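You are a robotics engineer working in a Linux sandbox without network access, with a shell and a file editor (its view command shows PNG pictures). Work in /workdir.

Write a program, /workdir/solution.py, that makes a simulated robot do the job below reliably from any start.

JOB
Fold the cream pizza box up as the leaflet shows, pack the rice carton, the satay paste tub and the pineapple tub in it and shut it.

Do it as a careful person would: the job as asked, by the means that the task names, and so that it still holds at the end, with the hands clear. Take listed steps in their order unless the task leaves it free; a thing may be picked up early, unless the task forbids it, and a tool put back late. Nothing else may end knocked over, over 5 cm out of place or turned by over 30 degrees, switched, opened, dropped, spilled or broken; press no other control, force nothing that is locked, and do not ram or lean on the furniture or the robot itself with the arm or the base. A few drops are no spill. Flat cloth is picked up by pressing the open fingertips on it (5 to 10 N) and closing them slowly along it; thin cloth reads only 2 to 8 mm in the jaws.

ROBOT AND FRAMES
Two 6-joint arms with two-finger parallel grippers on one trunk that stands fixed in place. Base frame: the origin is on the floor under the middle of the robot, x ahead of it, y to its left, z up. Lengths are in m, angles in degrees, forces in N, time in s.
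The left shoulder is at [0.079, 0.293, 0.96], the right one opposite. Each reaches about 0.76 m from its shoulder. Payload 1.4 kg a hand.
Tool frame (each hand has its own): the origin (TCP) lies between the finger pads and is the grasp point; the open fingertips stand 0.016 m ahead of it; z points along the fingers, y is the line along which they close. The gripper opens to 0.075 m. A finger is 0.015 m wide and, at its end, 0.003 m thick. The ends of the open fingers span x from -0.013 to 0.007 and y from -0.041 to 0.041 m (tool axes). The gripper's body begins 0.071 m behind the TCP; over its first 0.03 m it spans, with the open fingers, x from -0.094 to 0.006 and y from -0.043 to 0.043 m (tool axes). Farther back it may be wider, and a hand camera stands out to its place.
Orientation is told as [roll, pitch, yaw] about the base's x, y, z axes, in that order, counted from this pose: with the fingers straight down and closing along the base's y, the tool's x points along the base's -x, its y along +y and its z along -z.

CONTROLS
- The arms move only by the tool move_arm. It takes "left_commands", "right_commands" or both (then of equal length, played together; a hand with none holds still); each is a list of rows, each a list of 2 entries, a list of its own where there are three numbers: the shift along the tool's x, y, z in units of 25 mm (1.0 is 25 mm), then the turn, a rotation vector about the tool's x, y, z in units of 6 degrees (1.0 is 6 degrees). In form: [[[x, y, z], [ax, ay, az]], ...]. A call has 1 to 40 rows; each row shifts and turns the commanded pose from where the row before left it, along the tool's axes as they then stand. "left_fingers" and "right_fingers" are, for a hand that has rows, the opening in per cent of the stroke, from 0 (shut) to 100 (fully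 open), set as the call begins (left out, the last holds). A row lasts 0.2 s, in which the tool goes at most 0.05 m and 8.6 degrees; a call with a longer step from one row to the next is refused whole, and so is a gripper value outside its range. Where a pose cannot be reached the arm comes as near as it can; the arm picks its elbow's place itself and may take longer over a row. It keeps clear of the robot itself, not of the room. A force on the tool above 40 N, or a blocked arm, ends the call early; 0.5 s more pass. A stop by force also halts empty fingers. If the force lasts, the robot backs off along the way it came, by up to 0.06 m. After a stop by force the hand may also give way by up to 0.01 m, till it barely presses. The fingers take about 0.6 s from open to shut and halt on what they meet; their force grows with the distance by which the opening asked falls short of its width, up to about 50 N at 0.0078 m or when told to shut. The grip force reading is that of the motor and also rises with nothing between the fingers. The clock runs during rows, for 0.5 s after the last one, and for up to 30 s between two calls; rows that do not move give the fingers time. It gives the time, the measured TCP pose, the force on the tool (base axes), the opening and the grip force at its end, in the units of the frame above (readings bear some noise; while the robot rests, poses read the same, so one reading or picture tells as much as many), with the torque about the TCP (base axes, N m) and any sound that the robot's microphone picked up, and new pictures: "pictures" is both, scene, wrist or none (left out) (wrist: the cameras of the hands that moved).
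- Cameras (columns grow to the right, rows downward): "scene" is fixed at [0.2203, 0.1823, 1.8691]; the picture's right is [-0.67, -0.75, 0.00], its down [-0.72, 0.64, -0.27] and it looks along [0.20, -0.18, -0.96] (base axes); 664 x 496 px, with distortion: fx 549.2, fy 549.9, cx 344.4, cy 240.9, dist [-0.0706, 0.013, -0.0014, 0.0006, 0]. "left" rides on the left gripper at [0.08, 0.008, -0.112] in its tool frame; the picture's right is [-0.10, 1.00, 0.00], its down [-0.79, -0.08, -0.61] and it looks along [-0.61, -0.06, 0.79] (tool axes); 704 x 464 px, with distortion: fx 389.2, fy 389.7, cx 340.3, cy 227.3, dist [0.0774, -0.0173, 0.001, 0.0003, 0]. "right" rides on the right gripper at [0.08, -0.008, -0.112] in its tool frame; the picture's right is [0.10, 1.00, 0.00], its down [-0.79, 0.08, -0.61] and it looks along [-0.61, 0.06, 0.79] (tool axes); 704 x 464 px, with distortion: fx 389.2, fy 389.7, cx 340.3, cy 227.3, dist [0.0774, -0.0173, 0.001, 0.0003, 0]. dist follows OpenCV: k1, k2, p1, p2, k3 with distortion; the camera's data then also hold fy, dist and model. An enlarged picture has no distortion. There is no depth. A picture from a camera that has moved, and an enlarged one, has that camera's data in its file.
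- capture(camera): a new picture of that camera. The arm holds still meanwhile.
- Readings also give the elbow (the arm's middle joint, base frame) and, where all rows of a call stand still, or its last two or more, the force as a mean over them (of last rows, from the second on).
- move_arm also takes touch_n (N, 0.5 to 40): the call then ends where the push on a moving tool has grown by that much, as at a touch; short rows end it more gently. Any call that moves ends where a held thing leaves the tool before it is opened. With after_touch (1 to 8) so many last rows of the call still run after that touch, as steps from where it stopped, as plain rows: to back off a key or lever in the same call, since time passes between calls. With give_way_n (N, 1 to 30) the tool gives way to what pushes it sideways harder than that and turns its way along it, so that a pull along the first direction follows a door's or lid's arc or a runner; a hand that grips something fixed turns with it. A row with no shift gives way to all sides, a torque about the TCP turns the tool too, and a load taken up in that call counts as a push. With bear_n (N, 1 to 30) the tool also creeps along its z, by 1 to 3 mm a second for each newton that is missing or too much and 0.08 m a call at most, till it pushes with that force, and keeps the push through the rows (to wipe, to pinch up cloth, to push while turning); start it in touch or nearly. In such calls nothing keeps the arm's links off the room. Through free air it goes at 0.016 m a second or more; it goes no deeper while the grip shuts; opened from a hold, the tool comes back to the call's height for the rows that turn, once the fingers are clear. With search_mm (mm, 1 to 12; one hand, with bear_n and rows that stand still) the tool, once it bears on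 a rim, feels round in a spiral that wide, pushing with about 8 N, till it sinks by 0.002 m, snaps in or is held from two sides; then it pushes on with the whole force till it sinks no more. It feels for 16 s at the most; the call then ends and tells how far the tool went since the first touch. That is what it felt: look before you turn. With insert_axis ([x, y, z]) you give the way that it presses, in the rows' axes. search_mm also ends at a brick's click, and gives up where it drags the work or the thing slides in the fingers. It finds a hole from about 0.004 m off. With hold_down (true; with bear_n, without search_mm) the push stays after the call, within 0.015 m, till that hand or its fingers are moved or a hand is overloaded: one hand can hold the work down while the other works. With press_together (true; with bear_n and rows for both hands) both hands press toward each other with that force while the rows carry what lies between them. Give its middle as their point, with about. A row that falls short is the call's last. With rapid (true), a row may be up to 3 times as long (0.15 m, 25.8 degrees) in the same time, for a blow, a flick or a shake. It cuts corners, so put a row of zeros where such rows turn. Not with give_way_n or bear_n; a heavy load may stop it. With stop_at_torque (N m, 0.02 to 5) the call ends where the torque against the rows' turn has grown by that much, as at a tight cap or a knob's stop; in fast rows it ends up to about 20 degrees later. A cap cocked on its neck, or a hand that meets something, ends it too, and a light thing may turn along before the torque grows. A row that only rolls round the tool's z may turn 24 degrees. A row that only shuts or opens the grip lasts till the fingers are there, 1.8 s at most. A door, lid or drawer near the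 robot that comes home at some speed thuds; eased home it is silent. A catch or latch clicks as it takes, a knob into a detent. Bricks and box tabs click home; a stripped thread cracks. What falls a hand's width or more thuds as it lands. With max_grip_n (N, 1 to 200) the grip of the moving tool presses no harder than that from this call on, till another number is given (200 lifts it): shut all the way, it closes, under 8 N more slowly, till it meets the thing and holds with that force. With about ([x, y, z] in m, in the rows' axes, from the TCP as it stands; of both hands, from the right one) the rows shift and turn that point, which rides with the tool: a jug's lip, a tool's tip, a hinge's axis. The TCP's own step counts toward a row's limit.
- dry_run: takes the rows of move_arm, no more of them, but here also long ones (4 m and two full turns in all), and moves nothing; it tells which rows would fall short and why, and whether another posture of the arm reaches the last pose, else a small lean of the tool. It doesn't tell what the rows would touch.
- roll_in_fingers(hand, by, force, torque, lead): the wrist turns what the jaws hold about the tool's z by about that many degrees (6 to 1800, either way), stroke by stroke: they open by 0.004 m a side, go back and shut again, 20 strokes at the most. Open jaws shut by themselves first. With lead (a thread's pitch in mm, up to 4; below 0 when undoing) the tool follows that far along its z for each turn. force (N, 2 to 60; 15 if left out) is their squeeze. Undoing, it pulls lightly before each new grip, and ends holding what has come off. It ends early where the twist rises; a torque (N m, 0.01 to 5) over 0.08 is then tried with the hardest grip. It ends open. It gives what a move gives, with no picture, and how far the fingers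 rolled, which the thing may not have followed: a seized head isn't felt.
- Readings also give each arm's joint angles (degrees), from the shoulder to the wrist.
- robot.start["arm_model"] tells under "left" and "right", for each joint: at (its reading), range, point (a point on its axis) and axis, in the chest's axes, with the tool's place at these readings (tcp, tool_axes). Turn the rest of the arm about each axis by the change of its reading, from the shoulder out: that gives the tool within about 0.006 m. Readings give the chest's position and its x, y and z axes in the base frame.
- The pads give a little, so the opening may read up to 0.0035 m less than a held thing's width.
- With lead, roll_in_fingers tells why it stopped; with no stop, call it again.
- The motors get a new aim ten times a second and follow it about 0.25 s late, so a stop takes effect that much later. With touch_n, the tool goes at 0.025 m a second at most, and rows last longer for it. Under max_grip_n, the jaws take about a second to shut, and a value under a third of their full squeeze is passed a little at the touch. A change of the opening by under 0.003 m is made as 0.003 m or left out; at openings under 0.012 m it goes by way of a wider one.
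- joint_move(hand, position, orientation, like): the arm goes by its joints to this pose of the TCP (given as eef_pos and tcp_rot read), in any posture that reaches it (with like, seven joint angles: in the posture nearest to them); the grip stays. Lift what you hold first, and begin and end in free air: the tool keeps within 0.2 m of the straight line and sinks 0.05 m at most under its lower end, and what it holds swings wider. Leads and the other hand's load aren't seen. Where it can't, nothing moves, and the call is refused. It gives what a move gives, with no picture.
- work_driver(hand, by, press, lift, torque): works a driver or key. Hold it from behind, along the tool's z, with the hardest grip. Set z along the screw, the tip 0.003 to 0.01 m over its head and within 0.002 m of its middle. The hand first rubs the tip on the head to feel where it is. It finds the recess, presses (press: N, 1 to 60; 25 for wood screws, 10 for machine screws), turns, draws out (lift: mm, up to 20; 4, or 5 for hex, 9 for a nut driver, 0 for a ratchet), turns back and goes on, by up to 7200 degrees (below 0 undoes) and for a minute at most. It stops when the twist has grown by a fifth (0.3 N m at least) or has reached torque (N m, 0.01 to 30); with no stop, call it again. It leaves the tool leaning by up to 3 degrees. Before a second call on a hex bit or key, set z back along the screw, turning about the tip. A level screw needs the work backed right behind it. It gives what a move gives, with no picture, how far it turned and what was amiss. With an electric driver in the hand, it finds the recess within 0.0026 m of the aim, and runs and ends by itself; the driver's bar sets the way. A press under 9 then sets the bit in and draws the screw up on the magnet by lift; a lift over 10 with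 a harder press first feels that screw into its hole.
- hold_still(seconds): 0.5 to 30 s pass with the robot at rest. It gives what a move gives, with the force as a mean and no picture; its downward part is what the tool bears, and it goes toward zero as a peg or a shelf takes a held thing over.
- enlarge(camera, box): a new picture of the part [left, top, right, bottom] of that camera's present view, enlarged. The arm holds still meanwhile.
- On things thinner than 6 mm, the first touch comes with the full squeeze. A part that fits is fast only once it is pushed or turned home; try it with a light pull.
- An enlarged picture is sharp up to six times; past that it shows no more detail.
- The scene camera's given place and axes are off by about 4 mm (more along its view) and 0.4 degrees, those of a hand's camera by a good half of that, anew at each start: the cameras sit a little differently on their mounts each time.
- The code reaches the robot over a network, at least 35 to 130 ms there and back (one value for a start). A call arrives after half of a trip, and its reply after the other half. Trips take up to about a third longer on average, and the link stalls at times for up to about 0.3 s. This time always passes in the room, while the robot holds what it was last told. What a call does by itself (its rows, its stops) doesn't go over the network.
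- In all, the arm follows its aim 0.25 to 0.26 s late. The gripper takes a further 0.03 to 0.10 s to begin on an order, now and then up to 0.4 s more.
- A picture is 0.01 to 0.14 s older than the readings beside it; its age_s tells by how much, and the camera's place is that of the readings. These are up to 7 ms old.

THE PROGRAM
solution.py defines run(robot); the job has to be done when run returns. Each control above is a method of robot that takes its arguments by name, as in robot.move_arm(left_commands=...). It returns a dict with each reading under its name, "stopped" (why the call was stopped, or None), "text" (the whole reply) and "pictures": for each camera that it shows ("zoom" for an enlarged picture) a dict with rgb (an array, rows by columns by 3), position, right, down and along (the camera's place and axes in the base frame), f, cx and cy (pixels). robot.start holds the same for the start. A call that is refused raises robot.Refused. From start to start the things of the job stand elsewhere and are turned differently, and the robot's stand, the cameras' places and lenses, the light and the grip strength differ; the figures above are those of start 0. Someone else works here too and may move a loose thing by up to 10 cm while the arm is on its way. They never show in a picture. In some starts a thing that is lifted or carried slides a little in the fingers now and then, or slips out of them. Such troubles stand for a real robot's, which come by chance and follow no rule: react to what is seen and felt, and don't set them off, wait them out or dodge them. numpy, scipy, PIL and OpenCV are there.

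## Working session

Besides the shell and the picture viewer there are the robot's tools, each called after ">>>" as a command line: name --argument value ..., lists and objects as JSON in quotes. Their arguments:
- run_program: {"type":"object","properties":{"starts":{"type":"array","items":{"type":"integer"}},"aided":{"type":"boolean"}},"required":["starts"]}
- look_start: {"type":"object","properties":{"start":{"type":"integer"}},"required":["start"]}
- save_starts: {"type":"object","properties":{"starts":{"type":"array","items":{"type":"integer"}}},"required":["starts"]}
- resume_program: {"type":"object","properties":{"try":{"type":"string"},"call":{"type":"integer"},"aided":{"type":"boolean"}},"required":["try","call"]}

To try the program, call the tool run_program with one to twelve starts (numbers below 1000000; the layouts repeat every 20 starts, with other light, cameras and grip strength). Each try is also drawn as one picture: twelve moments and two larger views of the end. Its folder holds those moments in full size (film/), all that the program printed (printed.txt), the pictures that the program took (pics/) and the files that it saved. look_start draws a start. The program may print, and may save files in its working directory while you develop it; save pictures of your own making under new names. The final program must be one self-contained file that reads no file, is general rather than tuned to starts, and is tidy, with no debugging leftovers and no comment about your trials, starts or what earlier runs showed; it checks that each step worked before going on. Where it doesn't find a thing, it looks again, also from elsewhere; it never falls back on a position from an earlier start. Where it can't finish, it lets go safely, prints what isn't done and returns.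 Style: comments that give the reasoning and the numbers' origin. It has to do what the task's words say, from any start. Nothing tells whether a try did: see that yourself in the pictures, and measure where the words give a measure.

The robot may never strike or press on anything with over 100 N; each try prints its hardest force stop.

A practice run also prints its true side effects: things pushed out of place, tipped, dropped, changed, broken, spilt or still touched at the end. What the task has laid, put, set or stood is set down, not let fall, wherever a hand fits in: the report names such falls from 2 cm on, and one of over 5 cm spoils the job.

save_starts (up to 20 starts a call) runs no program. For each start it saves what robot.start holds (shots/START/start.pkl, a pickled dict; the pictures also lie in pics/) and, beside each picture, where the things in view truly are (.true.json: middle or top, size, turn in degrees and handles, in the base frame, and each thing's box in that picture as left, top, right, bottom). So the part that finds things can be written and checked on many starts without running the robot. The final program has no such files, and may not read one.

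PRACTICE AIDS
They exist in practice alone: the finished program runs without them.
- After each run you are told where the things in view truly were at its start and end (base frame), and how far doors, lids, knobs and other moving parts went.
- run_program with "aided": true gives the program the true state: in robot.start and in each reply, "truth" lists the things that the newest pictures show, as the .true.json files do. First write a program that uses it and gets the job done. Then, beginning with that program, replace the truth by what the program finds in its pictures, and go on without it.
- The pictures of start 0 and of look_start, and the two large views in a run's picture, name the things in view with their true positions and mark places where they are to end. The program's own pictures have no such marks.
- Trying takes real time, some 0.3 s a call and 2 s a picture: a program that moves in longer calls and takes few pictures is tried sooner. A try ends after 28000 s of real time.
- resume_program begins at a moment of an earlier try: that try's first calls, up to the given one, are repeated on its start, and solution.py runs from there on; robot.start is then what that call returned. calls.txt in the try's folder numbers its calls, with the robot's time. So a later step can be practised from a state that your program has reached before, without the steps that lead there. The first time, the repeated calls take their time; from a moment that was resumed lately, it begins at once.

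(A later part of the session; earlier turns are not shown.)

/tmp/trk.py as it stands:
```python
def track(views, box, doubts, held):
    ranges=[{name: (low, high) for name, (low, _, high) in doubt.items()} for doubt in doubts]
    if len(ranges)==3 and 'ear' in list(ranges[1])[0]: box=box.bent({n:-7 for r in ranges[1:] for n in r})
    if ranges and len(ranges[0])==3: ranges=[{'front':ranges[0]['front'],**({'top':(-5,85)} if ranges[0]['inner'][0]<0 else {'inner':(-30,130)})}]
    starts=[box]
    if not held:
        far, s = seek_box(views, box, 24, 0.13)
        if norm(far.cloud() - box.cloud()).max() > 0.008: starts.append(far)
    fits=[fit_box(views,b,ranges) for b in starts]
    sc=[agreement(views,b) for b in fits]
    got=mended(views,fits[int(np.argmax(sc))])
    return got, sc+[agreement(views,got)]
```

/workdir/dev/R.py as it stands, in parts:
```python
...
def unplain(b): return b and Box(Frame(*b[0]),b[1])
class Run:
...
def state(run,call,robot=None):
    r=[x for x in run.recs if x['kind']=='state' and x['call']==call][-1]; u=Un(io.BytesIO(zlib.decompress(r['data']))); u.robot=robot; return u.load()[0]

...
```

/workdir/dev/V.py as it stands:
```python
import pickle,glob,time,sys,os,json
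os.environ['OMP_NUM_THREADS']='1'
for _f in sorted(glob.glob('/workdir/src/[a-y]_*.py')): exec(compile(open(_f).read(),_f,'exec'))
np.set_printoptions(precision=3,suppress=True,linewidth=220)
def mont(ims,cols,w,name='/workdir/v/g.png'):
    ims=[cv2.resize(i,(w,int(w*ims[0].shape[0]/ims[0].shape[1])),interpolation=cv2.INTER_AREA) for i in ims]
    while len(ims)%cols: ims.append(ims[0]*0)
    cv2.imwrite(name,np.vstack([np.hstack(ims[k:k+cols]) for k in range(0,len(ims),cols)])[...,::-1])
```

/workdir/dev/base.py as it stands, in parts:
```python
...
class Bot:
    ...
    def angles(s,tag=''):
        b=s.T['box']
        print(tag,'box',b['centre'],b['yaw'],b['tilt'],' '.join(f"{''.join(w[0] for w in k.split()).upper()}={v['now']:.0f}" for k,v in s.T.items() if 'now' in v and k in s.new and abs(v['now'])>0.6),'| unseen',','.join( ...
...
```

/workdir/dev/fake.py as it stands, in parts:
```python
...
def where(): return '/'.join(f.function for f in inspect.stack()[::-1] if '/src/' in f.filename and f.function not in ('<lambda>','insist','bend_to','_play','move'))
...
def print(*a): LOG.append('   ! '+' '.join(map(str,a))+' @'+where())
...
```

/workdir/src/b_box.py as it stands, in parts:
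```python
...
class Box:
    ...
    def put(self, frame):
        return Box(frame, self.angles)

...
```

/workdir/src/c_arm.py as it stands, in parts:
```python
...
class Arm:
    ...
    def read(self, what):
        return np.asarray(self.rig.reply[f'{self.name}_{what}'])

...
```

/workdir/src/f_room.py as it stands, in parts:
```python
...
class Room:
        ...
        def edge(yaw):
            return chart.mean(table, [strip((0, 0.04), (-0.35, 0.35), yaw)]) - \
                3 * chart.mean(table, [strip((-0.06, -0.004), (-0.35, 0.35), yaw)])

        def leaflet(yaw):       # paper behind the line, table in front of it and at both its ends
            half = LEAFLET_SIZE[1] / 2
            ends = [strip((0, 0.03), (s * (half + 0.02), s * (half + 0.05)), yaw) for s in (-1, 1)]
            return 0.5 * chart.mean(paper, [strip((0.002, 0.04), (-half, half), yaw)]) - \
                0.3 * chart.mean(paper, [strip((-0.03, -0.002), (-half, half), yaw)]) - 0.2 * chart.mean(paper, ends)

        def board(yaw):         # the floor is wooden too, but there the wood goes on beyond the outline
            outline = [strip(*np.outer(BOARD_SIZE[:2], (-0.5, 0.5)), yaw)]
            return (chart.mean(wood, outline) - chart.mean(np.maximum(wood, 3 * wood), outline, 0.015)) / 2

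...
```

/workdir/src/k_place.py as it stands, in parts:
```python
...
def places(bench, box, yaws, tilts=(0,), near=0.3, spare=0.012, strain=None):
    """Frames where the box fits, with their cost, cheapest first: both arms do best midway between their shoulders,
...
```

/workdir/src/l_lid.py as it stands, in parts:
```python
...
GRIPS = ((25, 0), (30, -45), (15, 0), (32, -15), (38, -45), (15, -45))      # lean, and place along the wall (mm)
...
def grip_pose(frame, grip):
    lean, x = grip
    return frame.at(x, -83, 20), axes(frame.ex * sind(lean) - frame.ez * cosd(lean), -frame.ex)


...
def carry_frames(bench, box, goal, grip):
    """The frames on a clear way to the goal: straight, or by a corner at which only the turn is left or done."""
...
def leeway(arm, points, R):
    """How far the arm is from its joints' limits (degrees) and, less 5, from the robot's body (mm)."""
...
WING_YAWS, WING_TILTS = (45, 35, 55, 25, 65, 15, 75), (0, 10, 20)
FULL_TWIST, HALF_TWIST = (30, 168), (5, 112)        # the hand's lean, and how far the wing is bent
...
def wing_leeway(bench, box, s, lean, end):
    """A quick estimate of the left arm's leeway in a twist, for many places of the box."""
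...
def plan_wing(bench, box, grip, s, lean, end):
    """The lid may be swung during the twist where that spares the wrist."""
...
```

```bash
cd /workdir; cat dev/hook.py; cat dev/R.py; cat /tmp/t2.py; grep -E 'mem [0-9]+$' runs/102_start6/log.txt | tail -12
```

```text
# ================================================================ development hook
import pickle,builtins,time,inspect,traceback,io,zlib,base64,resource
TRUTH_NAME={'side-':'left side','side+':'right side','front':'front wall','top':'wall top','inner':'inner wall','back':'back wall','lid':'lid','flap':'lid flap',
 'front ear-':'left front ear','front ear+':'right front ear','back ear-':'left back ear','back ear+':'right back ear','wing-':'left lid wing','wing+':'right lid wing'}
SHORT={'side-':'s-','side+':'s+','front':'F','top':'T','inner':'I','back':'B','lid':'L','flap':'fl','front ear-':'fe-','front ear+':'fe+','back ear-':'be-','back ear+':'be+','wing-':'w-','wing+':'w+'}
np.set_printoptions(precision=3,suppress=True,linewidth=220)
def log(*a):
    with open('log.txt','a') as f: builtins.print(f'[{H.calls} {H.t:.0f}]',*a,file=f)
def print(*a): builtins.print(*a); log('!!',*a)
def where(): return '/'.join(f.function for f in inspect.stack(0)[::-1] if f.filename==inspect.currentframe().f_code.co_filename and f.function not in ('<lambda>','insist','bend_to','_play','move','run','_run','where','call','g','do_job','<listcomp>'))
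class Hook:
    def __init__(s): s.calls=0; s.t=0; s.T={}; s.stamp={}; s.gauge=(np.eye(3),np.zeros(3)); s.stage=0; s.nviews=0; s.jump={}
    def note(s,r):
        s.t=r.get('t',s.t); t=r.get('truth')
        if t:
            for x in (t['things'] if isinstance(t,dict) else t): s.T[x['name']]=x; s.stamp[x['name']]=s.calls
H=Hook()
class Proxy:
    def __init__(s,robot): s._r=robot; s.start=robot.start; s.Refused=robot.Refused; H.note(robot.start)
    def __getattr__(s,name):
        f=getattr(s._r,name)
        def call(**k):
            H.calls+=1
            r=f(**k); H.note(r)
            odd=[l for l in r.get('text','').splitlines() if l.startswith('heard') or 'short by' in l or 'out of reach' in l]
            if r.get('stopped') or odd: log('   ~',where(),r.get('stopped'),[o[:150] for o in odd])
            return r
        return call
def true_frame():
    b=H.T.get('cream pizza box')
    if not b: return None
    c,yaw,tilt=A(b['centre']),b['yaw'],b['tilt']
    P={n:A(H.T['cream pizza box '+TRUTH_NAME[n]]['pivot']) for n in ('side-','side+','front','back') if H.stamp.get('cream pizza box '+TRUTH_NAME[n],-9)>=H.stamp['cream pizza box']-0}
    if len(P)==4:
        u,v=P['side+']-P['side-'],P['back']-P['front']; y2=np.degrees(np.arctan2(u[1]-v[0],u[0]+v[1])); yaw+=np.clip((y2-yaw+180)%360-180,-.5,.5)
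        tilt=np.degrees(np.arcsin(v[2]/norm(v))) if abs(v[2])>.0011 else 0
    F=Frame(0,0,yaw,tilt); return Frame(*(c-F.at(0,0,1.5))[:2],yaw,tilt)
def gauged(F):
    R,o=H.gauge; return Frame(*(R@A([*F.place[:2],0])+o)[:2],F.place[2]+np.degrees(np.arctan2(R[1,0],R[0,0])),F.place[3])
def true_box():
    F=true_frame()
    return F and Box(gauged(F),{n:H.T.get('cream pizza box '+t,{}).get('now',0) for n,t in TRUTH_NAME.items()})
def true_item(name):
    t=H.T.get(name); return t and gauged(Frame(*t['centre'][:2],t['yaw']))
def show(box): return f"{box.frame.place} "+' '.join(f'{SHORT[n]}{box[n]:.0f}' for n in CREASES if abs(box[n])>=1.5)
def plain(box): return box and (box.frame.place,dict(box.angles))
def record(d):
    with open('rec.pkl','ab') as f: pickle.dump(d,f)
_take=Bench.take
def take(self,arm=None,of=None):
    v=_take(self,arm,of); v.call=H.calls; c=v.camera
    record(dict(kind='view',call=H.calls,name=arm.name if arm else 'scene' if of is None else 'zoom',lens={k:x for k,x in c.picture.items() if k!='rgb'},position=c.position,R=c.R,open=zlib.compress(np.packbits(v.open).tobytes()),tint=v.tint,tag=where(),box=plain(self.box),truth=plain(true_box()),q=v.shot.q,
        items={i.name:(true_item(i.name).place,H.T[i.name]['foot_top_z'],H.T[i.name]['tilt'],H.stamp[i.name]) for i in self.room.items if i.name in H.T}))
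    return v
Bench.take=take
_play=Rig._play
def play(self,poses,options):
    first={a.name:a.command for a in self.arms}; tag=where()
    try: return _play(self,poses,options)
    finally:
        call=H.calls; film=None
        if FILM and not tag.endswith('/go') and 'settle' not in tag and (FILM==1 or any(w in tag for w in FILM.split(','))):
            self.robot.capture(camera='scene'); film=plain(true_box()); B=true_box()
            log('     .',tag.split('/')[-1],*[f'{a.name[0]} aim {B.frame.local(a.aim.point).round()} now {B.frame.local(a.now().point).round()} F {(a.read("ft_force")@B.frame.R).round()}' for a in poses],show(B))
        record(dict(kind='move',call=call,tag=tag,first=first,poses={a.name:w for a,w in poses.items()},options=options,text=self.reply['text'] if 'short' in self.reply['text'] or self.reply['stopped'] else '',film=film,
            arms={a.name:dict(aim=a.aim.point,force=a.aim.force,now=a.now().point,q=a.joints(),ft=a.read('ft_force'),gap=a.read('finger_gap'),trim=a.trim) for a in self.arms}))
Rig._play=play
_cal=Bench.calibrate
def calibrate(self,count,rough):
    views=_cal(self,count,rough); F,G=true_frame(),self.box.frame
    if F:
        R=turn(UP,G.place[2]-F.place[2]); H.gauge=R,G.origin-R@F.origin
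    log('calibrated',len(self.sightings),'blank',G.place,'true',F and F.place); record(dict(kind='cal',call=H.calls,errors=[self.left.errors,self.right.errors,self.scene_errors],gauge=H.gauge,box=plain(self.box)))
    return views
Bench.calibrate=calibrate
_room=Bench.find_room
def find_room(self,views):
    _room(self,views); r=self.room; log('room edge',r.edge.place,'leaflet',r.leaflet.place,'board',r.board.place,[i.frame and i.frame.place for i in r.items],'true',[true_item(i.name) and true_item(i.name).place for i in r.items])
Bench.find_room=find_room
_spot=Bench.spot
def spot(self,item,view,*a):
    ok=_spot(self,item,view,*a); t=true_item(item.name); log('  spot',item.name,ok,item.frame and item.frame.place,'true',t and t.place,H.T.get(item.name,{}).get('foot_top_z'),H.T.get(item.name,{}).get('tilt'))
    if CHEAT and t: item.frame=t; return True
    return ok
Bench.spot=spot
_track=Bench.track
def track(self,views,box,doubts):
    T=true_box(); record(dict(kind='track',call=H.calls,views=[v.call for v in views],box=plain(box),doubts=doubts,truth=plain(T),tag=where(),held=bool(self.grip),stamp={n:H.stamp.get('cream pizza box '+t,-1) for n,t in TRUTH_NAME.items()}))
    if CHEAT: log('  true',show(T)); return T
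    t0=time.process_time(); got=_track(self,views,box,doubts)
    if T:
        d=got.frame.place-T.frame.place
        log('  true',show(T),f'| err {d[0]*1000:.1f} {d[1]*1000:.1f} {d[2]:.1f} {d[3]:.1f}',' '.join(f'{SHORT[n]}{got[n]-T[n]:+.0f}' for n in CREASES if abs(got[n]-T[n])>=3),f'cpu {time.process_time()-t0:.1f}')
    else: log('  seen',show(got))
    return got
Bench.track=track
_confirm=Bench.confirm
def confirm(self,arm):
    n=H.calls; before=self.box
    try: _confirm(self,arm)
    finally:
        T=true_box(); d=T and norm(T.frame.at(block((-80,80),(-80,80),(0,)))-before.frame.at(block((-80,80),(-80,80),(0,)))).max()
        record(dict(kind='confirm',call=H.calls,views=list(range(n+1,H.calls+1)),box=plain(before),truth=plain(T),tag=where()))
        if T and d>.004: log('  confirm: truly off by',round(d*1000))
    if CHEAT and T and d>.006: raise Moved('the box has been moved')
Bench.confirm=confirm
_find=Bench.find
def find(self,item):
    log('  find',item.name)
    if not CHEAT: return _find(self,item)
    self.take(); item.frame=true_item(item.name); item.foot=H.T[item.name]['foot_top_z'][0]
Bench.find=find
class Pk(pickle.Pickler):
    def persistent_id(s,o):
        if isinstance(o,type) and globals().get(o.__name__) is o: return ('c',o.__name__)
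        if isinstance(o,Proxy): return ('robot',)
        if isinstance(o,np.ndarray) and o.ndim==3 and o.dtype==np.uint8: return ('rgb',o.shape)
class Un(pickle.Unpickler):
    def persistent_load(s,i): return globals()[i[1]] if i[0]=='c' else s.robot if i[0]=='robot' else np.broadcast_to(np.uint8(0),i[1])
def save(bench):
    f=io.BytesIO(); Pk(f).dump((bench,H.__dict__)); record(dict(kind='state',call=H.calls,data=zlib.compress(f.getvalue())))
def timed(name):
    f=globals()[name]
    def g(bench,*a,**k):
        if name not in ('slide','carry','back_off','take_tray','let_go'): save(bench)
        return f(bench,*a,**k)
    globals()[name]=g
for nm in 'slide tip_blank raise_side fold_ear rock_tray curl_front lock_front raise_lid fold_wing fold_flap carry fetch pack park shut back_off take_tray let_go'.split(): timed(nm)
def run(robot):
    robot=Proxy(robot); t0=time.time()
    if STATE:
        u=Un(io.BytesIO(zlib.decompress(base64.b64decode(STATE)))); u.robot=robot; bench,h=u.load(); H.__dict__.update(h); bench.rig.reply=robot.start; bench.__dict__.setdefault('guesses',[]); [a.__dict__.setdefault(k,[]) for a in bench.arms for k in ('used','shunned')]
    else: bench=Bench(robot)
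    try:
        for H.stage in range(H.stage,min(len(STAGES),UNTIL)):
            save(bench); log('STAGE',STAGES[H.stage].__name__); STAGES[H.stage](bench)
    except Exception:
        log(traceback.format_exc()[-1500:])
    log('END real',round(time.time()-t0),'cpu',round(time.process_time()),'mem',resource.getrusage(0).ru_maxrss//1000,'true',true_box() and show(true_box()))
# offline access to recorded runs
exec(open('/workdir/dev/V.py').read()); exec(open('/workdir/dev/lay.py').read())
import zlib
def unplain(b): return b and Box(Frame(*b[0]),b[1])
class Run:
    def __init__(s,name):
        s.dir=sorted(glob.glob(f'/workdir/runs/{name}*'),key=len)[0]; s.name=s.dir.split('/')[-1]; s.recs=[]; f=open(s.dir+'/rec.pkl','rb')
        while True:
            try: s.recs.append(pickle.load(f))
            except EOFError: break
        s.views={r['call']:r for r in s.recs if r['kind']=='view'}; s.tracks=[r for r in s.recs if r['kind']=='track']
        s.files={}
        pics=sorted((p for p in glob.glob(s.dir+'/pics/*.png') if not os.path.basename(p).startswith('000')),key=lambda p:int(os.path.basename(p).split('_')[0]))
        seq=[r for r in s.recs if r['kind']=='view' or r['kind']=='move' and r.get('film')]
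        for p,r in zip(pics[-len(seq):],seq):
            if r['kind']=='view': s.files[r['call']]=p
    def view(s,call):
        r=s.views[call]; rgb=cv2.imread(s.files[call])[...,::-1].copy(); cam=Camera(dict(r['lens'],rgb=rgb),r['position'],r['R'])
        op=np.unpackbits(np.frombuffer(zlib.decompress(r['open']),np.uint8))[:rgb.shape[0]*rgb.shape[1]].reshape(rgb.shape[:2])>0
        cam.cover=lambda *a: ~op
        v=View(cam,[],r['tint']); del cam.cover; v.rec=r; v.name=r['name']; return v
def draw(v,boxes=(),cols=((255,0,0),(0,255,0),(0,128,255)),cam=None,gain=None,mask=True):
    im=v.camera.picture['rgb'].astype(float); im=np.clip(im*(gain or 200/np.percentile(im,97)),0,255).astype(np.uint8)
    if mask: im[~v.open]//=2
    for b,c in zip(boxes,cols):
        pts,px,n,o,_=contour(b,cam or v.camera,CREASES); ok=o&in_sight(v,b,pts,px)
        for p in px[ok]: cv2.circle(im,(int(p[0]*4),int(p[1]*4)),4,c,-1,shift=2)
    return im

import io
class Un(pickle.Unpickler):
    def persistent_load(s,i): return globals()[i[1]] if i[0]=='c' else s.robot if i[0]=='robot' else np.broadcast_to(np.uint8(0),i[1])
def state(run,call,robot=None):
    r=[x for x in run.recs if x['kind']=='state' and x['call']==call][-1]; u=Un(io.BytesIO(zlib.decompress(r['data']))); u.robot=robot; return u.load()[0]

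class _Arm:
    def __init__(s,name): s.name=name; s.side=SIDE[name]; s.told=Foot(s.side)
def calibrated(run,call,errors):
    """a view taken with zero errors, under the errors found afterwards"""
    v=run.view(call); s=Shot.__new__(Shot); s.told=v.camera; s.q=v.rec['q']; s.arm=_Arm(v.name) if v.name in SIDE else None
    v.camera=s.camera(errors[{'left':0,'right':1}.get(v.name,2)]); return v
def room_views(r):
    cal=[x for x in r.recs if x['kind']=='cal'][0]
    first=[calibrated(r,c,cal['errors']) for c in r.views if c<=cal['call'] and 'calibrate' in r.views[c]['tag']]
    return cal,first,[r.view(c) for c in r.views if 'find_room' in r.views[c]['tag']]
exec(open('/workdir/dev/R.py').read()); exec(open('/tmp/trk.py').read())
ims=[]
for a in sys.argv[1:]:
    n,c=a.split(':'); r=Run(n); t=[x for x in r.tracks if x['call']==int(c)][0]
    views=[r.view(c) for c in t['views']]; box=unplain(t['box']); T=unplain(t['truth'])
    got,sc=track(views,box,t['doubts'],t['held'])
    ims+=[draw(v,(got,T)) for v in views]
mont(ims,3,640)
[912 1397] carry [ 0.37  0.18 45.   20.  ] mem 325
[925 1415] back_off mem 325
[941 1449] fold_wing -1 mem 325
[941 1449] let_go mem 325
[941 1449] take_tray (25, 0) mem 325
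[951 1472] carry [ 0.37  0.18 45.   20.  ] mem 325
[963 1490] back_off mem 325
[979 1530] fold_wing -1 mem 325
[979 1530] let_go mem 325
[979 1530] take_tray (25, 0) mem 325
[989 1556] carry [ 0.37  0.18 45.   20.  ] mem 325
[1003 1576] back_off mem 325
```

```bash
cd /workdir; cat src/h_bench.py
```

```text
# ------------------------------------------------------------------------------------------ moving and looking

class Bench:
    """The robot with all that it knows: the room, the box and its own errors."""

    def __init__(self, robot):
        self.rig, self.room, self.box = Rig(robot), Room(), None
        self.left, self.right = self.arms = self.rig.arms
        self.rng = np.random.default_rng(0)
        self.scene, self.scene_errors = Camera.told(robot.start['pictures']['scene']), np.zeros(6)
        self.rests = {arm: rest_aim(arm.told, self.scene.position) for arm in self.arms}
        self.tints, self.sightings, self.guesses = {}, [], []
        self.grip = self.held_at = self.carrier = None      # how and where the tray is held; the arm with a thing in it
        self.mounts = {arm: carried(Camera.told(robot.start['pictures'][arm.name]), arm.read_pose(),
                                    (np.zeros(3), np.eye(3))) for arm in self.arms}
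        self.fingers = {arm: mount.cover(hand_solids(np.zeros(3), np.eye(3), STROKE), 10)
                        for arm, mount in self.mounts.items()}

    def card(self):
        """Where card stands up, or may do so as far as is known."""
        return np.vstack([NO_LOAD] + [box.raised() for box in [self.box] + self.guesses if box])

    def go(self, arm, aim, opening, load=NO_LOAD):
        """Takes an arm through the air to an aim, and checks that it has arrived. A fast arm cuts corners, so the
        pieces close to the card are straight and slow."""
        arm.trim = np.zeros(6)
        space = Space(arm, self.room, self.card(), opening, load)
        start, end = (None if len(load) else space.standoff(*at) for at in
                      ((arm.now(), arm.read('finger_gap')), (aim, opening)))
        if start:
            arm.move(start, step=0.02)
        for last_try in (False, True):
            if not arm.in_step:
                arm.get_in_step()
            over = end or aim
            corners = self.route(arm, ik(arm.foot, over.p, over.R)[0], opening, load)
            try:
                arm.move(*paced(arm.foot, corners)[:-1], over, opening=None if len(load) else opening, step=0.049)
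                now = arm.now()
                if norm(now.p - over.p) < 0.02 and norm(turned(now.R, over.R)) < 5:
                    break
                arm.in_step = False
                raise OutOfReach(f'the {arm.name} arm has not arrived')
            except OutOfReach:
                if last_try:
                    raise
        if end:
            arm.move(aim, step=0.02)

    def make_room(self, way):
        """Sends the other arm to rest if it is idle and near any posture of this way."""
        other = way.arm.other
        if not other.busy and arms_gap(way.bodies[:, :, None], other.bodies()).min() < ROOMY:
            with self.staying(way.arm):
                self.rest(other)

    def approach(self, way):
        way.arm.used.append(ik(way.arm.foot, way.aims[0].p, way.aims[0].R)[0])
        self.make_room(way)
        self.go(way.arm, way.hover, way.opening)

    def route(self, arm, goal, opening, load):
        """A clear way for an arm; the other one, if idle and in the way, is sent to rest."""
        for last_try in (arm.other.busy, True):
            space = Space(arm, self.room, self.card(), opening, load)
            if last_try or arms_gap(Posture(arm.foot, goal).capsules(opening), space.other).min() > ROOMY:
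                corners = space.route(np.clip(arm.joints(), Q_MIN, Q_MAX), goal, self.rng)
                if corners is not None:
                    return corners
            if last_try:
                raise OutOfReach(f'no clear way for the {arm.name} arm')
            with self.staying(arm):
                self.rest(arm.other)

    def rest(self, arm):
        self.go(arm, self.rests[arm], STROKE)

    @staticmethod
    @contextmanager
    def staying(arm):
        was, arm.busy = arm.busy, True
        try:
            yield
        finally:
            arm.busy = was

    def take(self, arm=None, of=None):
        """A picture from an arm's camera, or from the scene camera, enlarged to the points of."""
        name, robot = arm.name if arm else 'scene', self.rig.robot
        if of is None:
            picture = robot.capture(camera=name)['pictures'][name]
        else:
            pixels, size = self.scene.nudged(self.scene_errors).project(of), self.scene.size
            half = size * min(((np.ptp(pixels, axis=0) + 40) / size).max(), 1) / 2
            middle = np.clip((pixels.min(0) + pixels.max(0)) / 2, half, size - half)
            part = np.r_[middle - half, middle + half].astype(int).tolist()
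            picture = robot.enlarge(camera=name, box=part)['pictures']['zoom']
        shot, solids = Shot(picture, arm), [TRUNK]
        for each in self.arms:
            posture, gap = Posture(each.foot, each.joints()), each.read('finger_gap')
            solids += hand_solids(posture.p, posture.R, gap, 1 if each is arm else len(PALM))
            solids += [(ends[:, None] + radius * block(*[(-1, 1)] * 3)).reshape(-1, 3) for ends, radius, link in
                       zip(posture.capsules(gap), CAPSULE_RADIUS, CAPSULE_LINK) if link != 3 and each is not arm]
        view = View(shot.camera(arm.errors if arm else self.scene_errors), solids, self.tints.get(name))
        view.shot, self.tints[name] = shot, view.tint
        return view

    def viewpoints(self, arm, points, reach=(0.2, 0.4), height=0.0):
        """Clear postures from which the arm's camera sees the points; how well (to 1); where the camera then is."""
        a, b, c, d, e, f = self.rng.random((6, 2500))
        mount, steep = self.mounts[arm], col(35 + 53 * a)
        sight = heading(360 * b) * cosd(steep) - UP * sind(steep)
        eye = points.mean(0) - sight * col(np.interp(c, (0, 1), reach))
        # The fingers hide the picture's lower part, so the middle of the points is put above that of the picture.
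        R = axes(sight, heading(360 * d)) @ turn(np.c_[-22 * e, 30 * f - 15, 0 * e]) @ mount.R.T
        p = eye - R @ mount.position
        q, margin = ik(arm.foot, p, R)
        keep = (margin > 8) & (p[:, 2] > TABLE + height) & (R[:, 2, 2] < -0.3)
        p, R, q, eye = p[keep], R[keep], q[keep], eye[keep]
        keep = Space(arm, self.room, self.card(), STROKE).measure(q)[0].min(1) > ROOMY + 0.005
        p, R, q, eye = p[keep], R[keep], q[keep], eye[keep]
        points = points[::len(points) // 60 + 1]
        pixels, rays = mount.project((points - p[:, None]) @ R), points - eye[:, None]
        column, row = np.moveaxis(np.clip(pixels.astype(int), 0, mount.size - 1), -1, 0)
        seen = mount.sees(pixels, 15) & ~self.fingers[arm][row, column] & (unit(rays)[..., 2] < -0.4)
        if self.box:
            seen &= ~self.box.hides(eye[:, None], points + 0 * rays)
        return q, (seen * np.minimum(0.28 / norm(rays), 1)).mean(1), eye

    def visit(self, arm, q):
        posture = Posture(arm.foot, q)
        self.go(arm, Aim(posture.p, posture.R), STROKE)
        return self.take(arm)

    def glance(self, arm, points, unlike=(), **options):
        """A picture of the points from a good place close by, not in the scene camera's way nor like these views."""
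        q, worth, eye = self.viewpoints(arm, points, **options)
        if not len(q):
            return self.take(arm)
        middle, arm_beads = points.mean(0), beads(Posture(arm.foot, q).capsules(STROKE))
        in_the_way = segment_gap(arm_beads, arm_beads, middle, self.scene.position).min(1)
        worth = worth - 0.008 * (abs(q - arm.joints()) / PACE).max(1) - 1.5 * np.maximum(0.14 - in_the_way, 0)
        for view in unlike:
            worth -= 0.5 * np.maximum(1 - norm(unit(eye - middle) - unit(view.camera.position - middle)) / 0.7, 0)
        for best in np.argsort(-worth)[:3]:
            with suppress(OutOfReach):
                return self.visit(arm, q[best])
        return self.take(arm)

    def tour(self, arm, points, count):
        """Pictures of the points from postures as unlike each other as may be."""
        q, worth, _ = self.viewpoints(arm, points, (0.22, 0.5), 0.11)
        good = np.argsort(-worth)[:max(30, (worth > 0.6 * worth.max(initial=0)).sum())]
        chosen = list(good[:1])
        while 0 < len(chosen) < count:
            unlike = norm((q[good, None] - q[chosen]) / [30, 30, 30, 30, 25, 70]).min(1)
            chosen.append(good[np.argmax(unlike * worth[good])])
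        views = []
        while chosen:
            chosen.sort(key=lambda k: -(abs(q[k] - arm.joints()) / PACE).max())
            with suppress(OutOfReach):
                views.append(self.visit(arm, q[chosen.pop()]))
        return views

    def find_blank(self):
        """Searches the table for the flat blank: with the scene camera, and with the hands' if that leaves doubt."""
        for arm in sorted(self.arms, key=lambda arm: -arm.side * arm.command[0][1]):
            self.rest(arm)
        views = [self.take()]
        for arm in (self.left, self.right, self.left, None):
            box, score = seek_box(views, Box(WORKPLACE), 180, 0.45)
            if score > 0.6 or not arm:      # a blank in full view scores 0.8, other light things under 0.5
                break
            area = WORKPLACE.at(block((-100, 0, 100), 80 + 120 * arm.side + A([-120, 0, 120]), (0,)))
            views.append(self.glance(arm, area, views[1:], reach=(0.35, 0.5), height=0.15))
        self.box = blank_in(views[0], box)

    def calibrate(self, count, rough):
        """Both arms tour the flat blank; the errors are then fitted to these and all earlier sightings of it."""
        rim = np.vstack([self.box.at(name, flat[~crease]) for name, (flat, _, crease) in EDGES.items()])
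        for arm in self.arms:
            self.rest(arm)
        views = [self.take(of=rim)]
        for arm in self.arms:
            views += self.tour(arm, rim, count)
            self.rest(arm)
        views.append(self.take(of=rim))
        before, after = (blank_in(view, seek_box([view], self.box, 21, 0.12)[0]) for view in (views[0], views[-1]))
        if norm(before.cloud() - after.cloud()).max() > 0.005:
            raise Setback('the blank was moved while it was being measured')
        for first in (rough, False):
            found = [(view.shot, self.box.frame, sight_blank(view, self.box, first)) for view in views]
            found = [(shot, frame, *sight) for shot, frame, sight in found if sight]
            if min(sum(sighting[0].arm is arm for sighting in found) for arm in self.arms) < count / 2:
                raise Setback('the hands do not see the blank where it was thought to be')
            errors, frames = fit_errors(self.rig, self.sightings + found)
            self.box = Box(frames[-1])
            for view in views:
                view.camera = view.shot.camera(errors[view.shot.arm])
        for arm in self.arms:
            arm.errors, arm.foot = errors[arm], Foot(arm.side, errors[arm][18:])
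        self.scene_errors, self.sightings = errors[None], self.sightings + found
        return views

    def find_room(self, views):
        """Surveys the room in these views and in more from the right hand, and notes where the things stand."""
        views.append(self.take())
        for attempt in range(4):
            missing = self.room.survey(views, self.box)
            if attempt and not missing:
                break
            area = (self.room.board or Frame(0.42, -0.2, 0)).at(block((-70, 0, 70), (-120, -60, 0, 60, 120), (30,)))
            views.append(self.glance(self.right, area, views[-1:]))
        else:
            raise GiveUp('finding the ' + ' and the '.join(missing))
        views = [views[-1], self.take(of=self.room.board.at(block((-120, 120), (-170, 170), (0,))))]
        for item in self.room.items:
            if not any(self.spot(item, view, self.room.board, 0.2) for view in views[::-1]):
                with suppress(GiveUp):      # it is sought again when its turn comes
                    self.find(item)

    def footing(self, frame):
        """The height of what a thing at this place stands on."""
        if block_gap(frame.origin + 0.001 * UP, self.room.board, BOARD_SIZE) < 0:
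            return TABLE + BOARD_SIZE[2]
        return TABLE + CARD / 1000 * (abs(self.box.frame.local(frame.origin)[:2]).max() < 85)

    def spot(self, item, view, near, within):
        """Looks for a thing in a view, and notes its place if it is seen."""
        others = [other for other in self.room.items if other.frame and other is not item]
        for reach in (within, 0.015):       # what it stands on is known only once it has been found
            foot = self.footing(near)
            score, near = item.seek(view, near.origin, reach, foot, others)
        if score > 0.5:     # a label scores 0.7 to 0.95
            item.frame, item.foot = near, foot
        return score > 0.5

    def find(self, item):
        """Searches all round the board and the box for a thing, with the scene camera and then with the hands'."""
        item.frame, places = None, [self.room.board, self.box.frame]
        middle = Frame(*np.mean([place.origin[:2] for place in places], 0), 0)
        for arm in self.arms:
            self.rest(arm)
        view = self.take(of=middle.at(block((-250, 250), (-330, 330), (0,))))
        if self.spot(item, view, middle, 0.4):
            return
        for arm, place in zip((self.right, self.right, self.right, self.left), places + [middle, self.box.frame]):
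            area = place.at(block((-120, 0, 120), (-120, 0, 120), (30,)))
            if self.spot(item, self.glance(arm, area, reach=(0.28, 0.45)), place, 0.25):
                return
        raise GiveUp('finding the ' + item.name)

    def confirm(self, arm):
        """Checks, just before a hand comes down, that the box still is where it was seen."""
        if not self.grip:
            seen = self.track([self.take(arm), self.take(of=self.box.cloud())], self.box, None)
            if norm(seen.cloud(['base']) - self.box.cloud(['base'])).max() > 0.007:
                self.box = seen
                raise Moved('the box has been moved')

    def views_of(self, box, names):
        """Pictures of the named panels: two from the hands that are free, and the scene camera's."""
        points = np.vstack([box.at(name, EDGES[name][0]) for name in names])
        free, views = [arm for arm in self.arms if not arm.busy], []
        free.sort(key=lambda arm: -arm.now().point[2])
        for arm in (free * 2)[:2]:
            views.append(self.glance(arm, points, views))
        return views + [self.take(of=box.cloud())]

    def track(self, views, box, doubts):
        """The box as these views have it. With doubts None, only its place is in question."""
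        ranges = [{name: (low, high) for name, (low, _, high) in doubt.items()} for doubt in doubts or ()]
        best, far = fit_box(views, box, ranges), box if self.grip else seek_box(views, box, 30, 0.13)[0]
        if norm(far.cloud() - best.cloud()).max() > 0.008 and not self.grip:
            other = fit_box(views, far, ranges)
            best = other if agreement(views, other) > max(agreement(views, best) + 0.04, 0.45) else best
        return best if doubts is None else mended(views, best)

    def look(self, *doubts):
        """Measures the box anew. A doubt gives, for a crease that has just been bent or for two in a row, the least,
        the expected and the greatest angle."""
        low, self.box, high = (self.box.bent({name: angles[k] for doubt in doubts for name, angles in doubt.items()})
                               for k in range(3))
        self.guesses = [low, high]
        names = [member for doubt in doubts for member in family(next(iter(doubt)))]
        for least in (0.5, 0.45, 0.35):     # a true fit scores 0.55 to 0.95, a false one under 0.3
            views = self.views_of(self.box, names + ['side-', 'side+', 'front', 'back'] if names else CREASES)
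            seen = self.track(views, self.box, doubts)
            if agreement(views, seen) > least:
                self.box, self.guesses = seen, []
                return
            self.search()
        raise GiveUp('finding the box')

    def search(self):
        """Finds the box roughly, anywhere near and however folded, in the scene camera's picture."""
        for arm in self.arms:
            if not arm.busy:
                with suppress(OutOfReach):
                    self.rest(arm)
        far = self.box if self.grip else seek_box([self.take()], self.box, 45, 0.2)[0]
        views = [self.take(of=np.vstack([self.box.cloud(), far.cloud()]))]
        seen = max((mended(views, fit_box(views, box, [])) for box in (self.box, far)),
                   key=lambda box: agreement(views, box))
        if agreement(views, seen) > 0.4:
            self.box = seen

    def look_afresh(self):
        self.search()
        self.look()
```

```bash
cd /workdir; cat > /tmp/w6.py <<'E'
exec(open('/workdir/dev/R.py').read())
import time
r=Run('102_start6'); b=state(r,941)
print(b.box.frame.place,{k:round(v) for k,v in b.box.angles.items()})
print('edge',b.room.edge.place,'leaf',b.room.leaflet.place,'board',b.room.board.place)
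tr=[t for t in r.tracks if t['call']==963][0]
seen=unplain(tr['box']); print('expected',seen.frame.place)
T=unplain(tr['truth'])
for twist in (FULL_TWIST,HALF_TWIST):
  for grip in GRIPS:
    box=b.box; t0=time.time()
    def strain(frames):
        m=np.minimum(leeway(b.right,*grip_pose(frames,grip)),wing_leeway(b,box.put(frames),-1,*twist))
        return np.where(m>6,0.6*np.maximum(22-m,0),np.inf)
    c=list(places(b,box,WING_YAWS,WING_TILTS,0.1,strain=strain)); out=[]; tried=[]
    for f,cost in c:
        if all(abs((f.place-o.place)/[0.025,0.03,6,5]).max()>1 for o in tried):
            tried.append(f)
            try: w=plan_wing(b,box.put(f),grip,-1,*twist); s='%.1f'%w[0].cost
            except NoWay as e: s=str(e)[:12]
            else:
                try: carry_frames(b,box,f,grip)
                except NoWay: s+=' nocarry'
            out.append((f.place.round(3).tolist(),s))
            if len(out)>=25: break
    print(twist,grip,len(c),len(out),round(time.time()-t0),[o for o in out if not o[1].startswith('the two')])
E
python3 /tmp/w6.py
```

```text
[ 0.381  0.17  43.543  0.119] {'front': 89, 'top': 102, 'inner': 87, 'back': 41, 'lid': 4, 'flap': -8, 'side-': 89, 'front ear-': 86, 'back ear-': 89, 'wing-': 3, 'side+': 92, 'front ear+': 88, 'back ear+': 91, 'wing+': 90}
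edge [ 0.16  -0.241  3.     0.   ] leaf [0.509 0.035 1.5   0.   ] board [  0.34   -0.106 138.      0.   ]
expected [ 0.37  0.18 45.   20.  ]
(30, 168) (25, 0) 0 0 1 []
(30, 168) (30, -45) 0 0 0 []
(30, 168) (15, 0) 0 0 0 []
(30, 168) (32, -15) 0 0 0 []
(30, 168) (38, -45) 0 0 0 []
(30, 168) (15, -45) 0 0 0 []
(5, 112) (25, 0) 15 5 1 [([0.37, 0.18, 45.0, 20.0], '3.9'), ([0.34, 0.155, 65.0, 20.0], '4.8')]
(5, 112) (30, -45) 72 16 2 [([0.37, 0.143, 65.0, 20.0], '1.2'), ([0.37, 0.155, 55.0, 20.0], '1.9'), ([0.37, 0.168, 65.0, 10.0], '3.6'), ([0.37, 0.18, 65.0, 20.0], '2.1'), ([0.36, 0.155, 75.0, 20.0], '3.6'), ([0.34, 0.155, 65.0, 20.0], '2.5'), ([0.37, 0.18, 45.0, 20.0], '3.9'), ([0.37, 0.193, 55.0, 20.0], '3.3'), ([0.33, 0.155, 75.0, 20.0], '2.9'), ([0.37, 0.218, 65.0, 20.0], '5.4'), ([0.34, 0.193, 65.0, 20.0], '3.6'), ([0.34, 0.193, 75.0, 20.0], '5.3')]
(5, 112) (15, 0) 0 0 1 []
(5, 112) (32, -15) 56 12 1 [([0.37, 0.143, 65.0, 20.0], '1.4'), ([0.37, 0.155, 55.0, 20.0], '2.0'), ([0.36, 0.13, 75.0, 20.0], '3.7'), ([0.37, 0.168, 65.0, 10.0], '6.8'), ([0.37, 0.18, 65.0, 20.0], '3.8'), ([0.34, 0.155, 65.0, 20.0], '2.6'), ([0.37, 0.18, 45.0, 20.0], '4.0'), ([0.37, 0.193, 55.0, 20.0], '3.5'), ([0.34, 0.168, 75.0, 20.0], '5.0'), ([0.34, 0.193, 65.0, 20.0], '3.8')]
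(5, 112) (38, -45) 95 18 2 [([0.37, 0.143, 65.0, 20.0], '1.4'), ([0.37, 0.155, 55.0, 20.0], '2.0'), ([0.37, 0.168, 65.0, 10.0], '3.8'), ([0.37, 0.18, 65.0, 20.0], '2.2'), ([0.35, 0.143, 75.0, 20.0], '2.3'), ([0.34, 0.155, 65.0, 20.0], '2.6'), ([0.37, 0.18, 45.0, 20.0], '4.1'), ([0.38, 0.205, 75.0, 10.0], '3.6'), ([0.37, 0.193, 75.0, 20.0], '3.3'), ([0.37, 0.193, 55.0, 20.0], '3.5'), ([0.34, 0.18, 75.0, 20.0], '3.0'), ([0.37, 0.218, 65.0, 20.0], '3.4'), ([0.34, 0.193, 65.0, 20.0], '3.8'), ([0.36, 0.23, 75.0, 20.0], '6.0')]
(5, 112) (15, -45) 12 5 1 [([0.37, 0.155, 55.0, 20.0], '3.2'), ([0.37, 0.18, 45.0, 20.0], '6.5'), ([0.34, 0.155, 65.0, 20.0], '5.0')]
```

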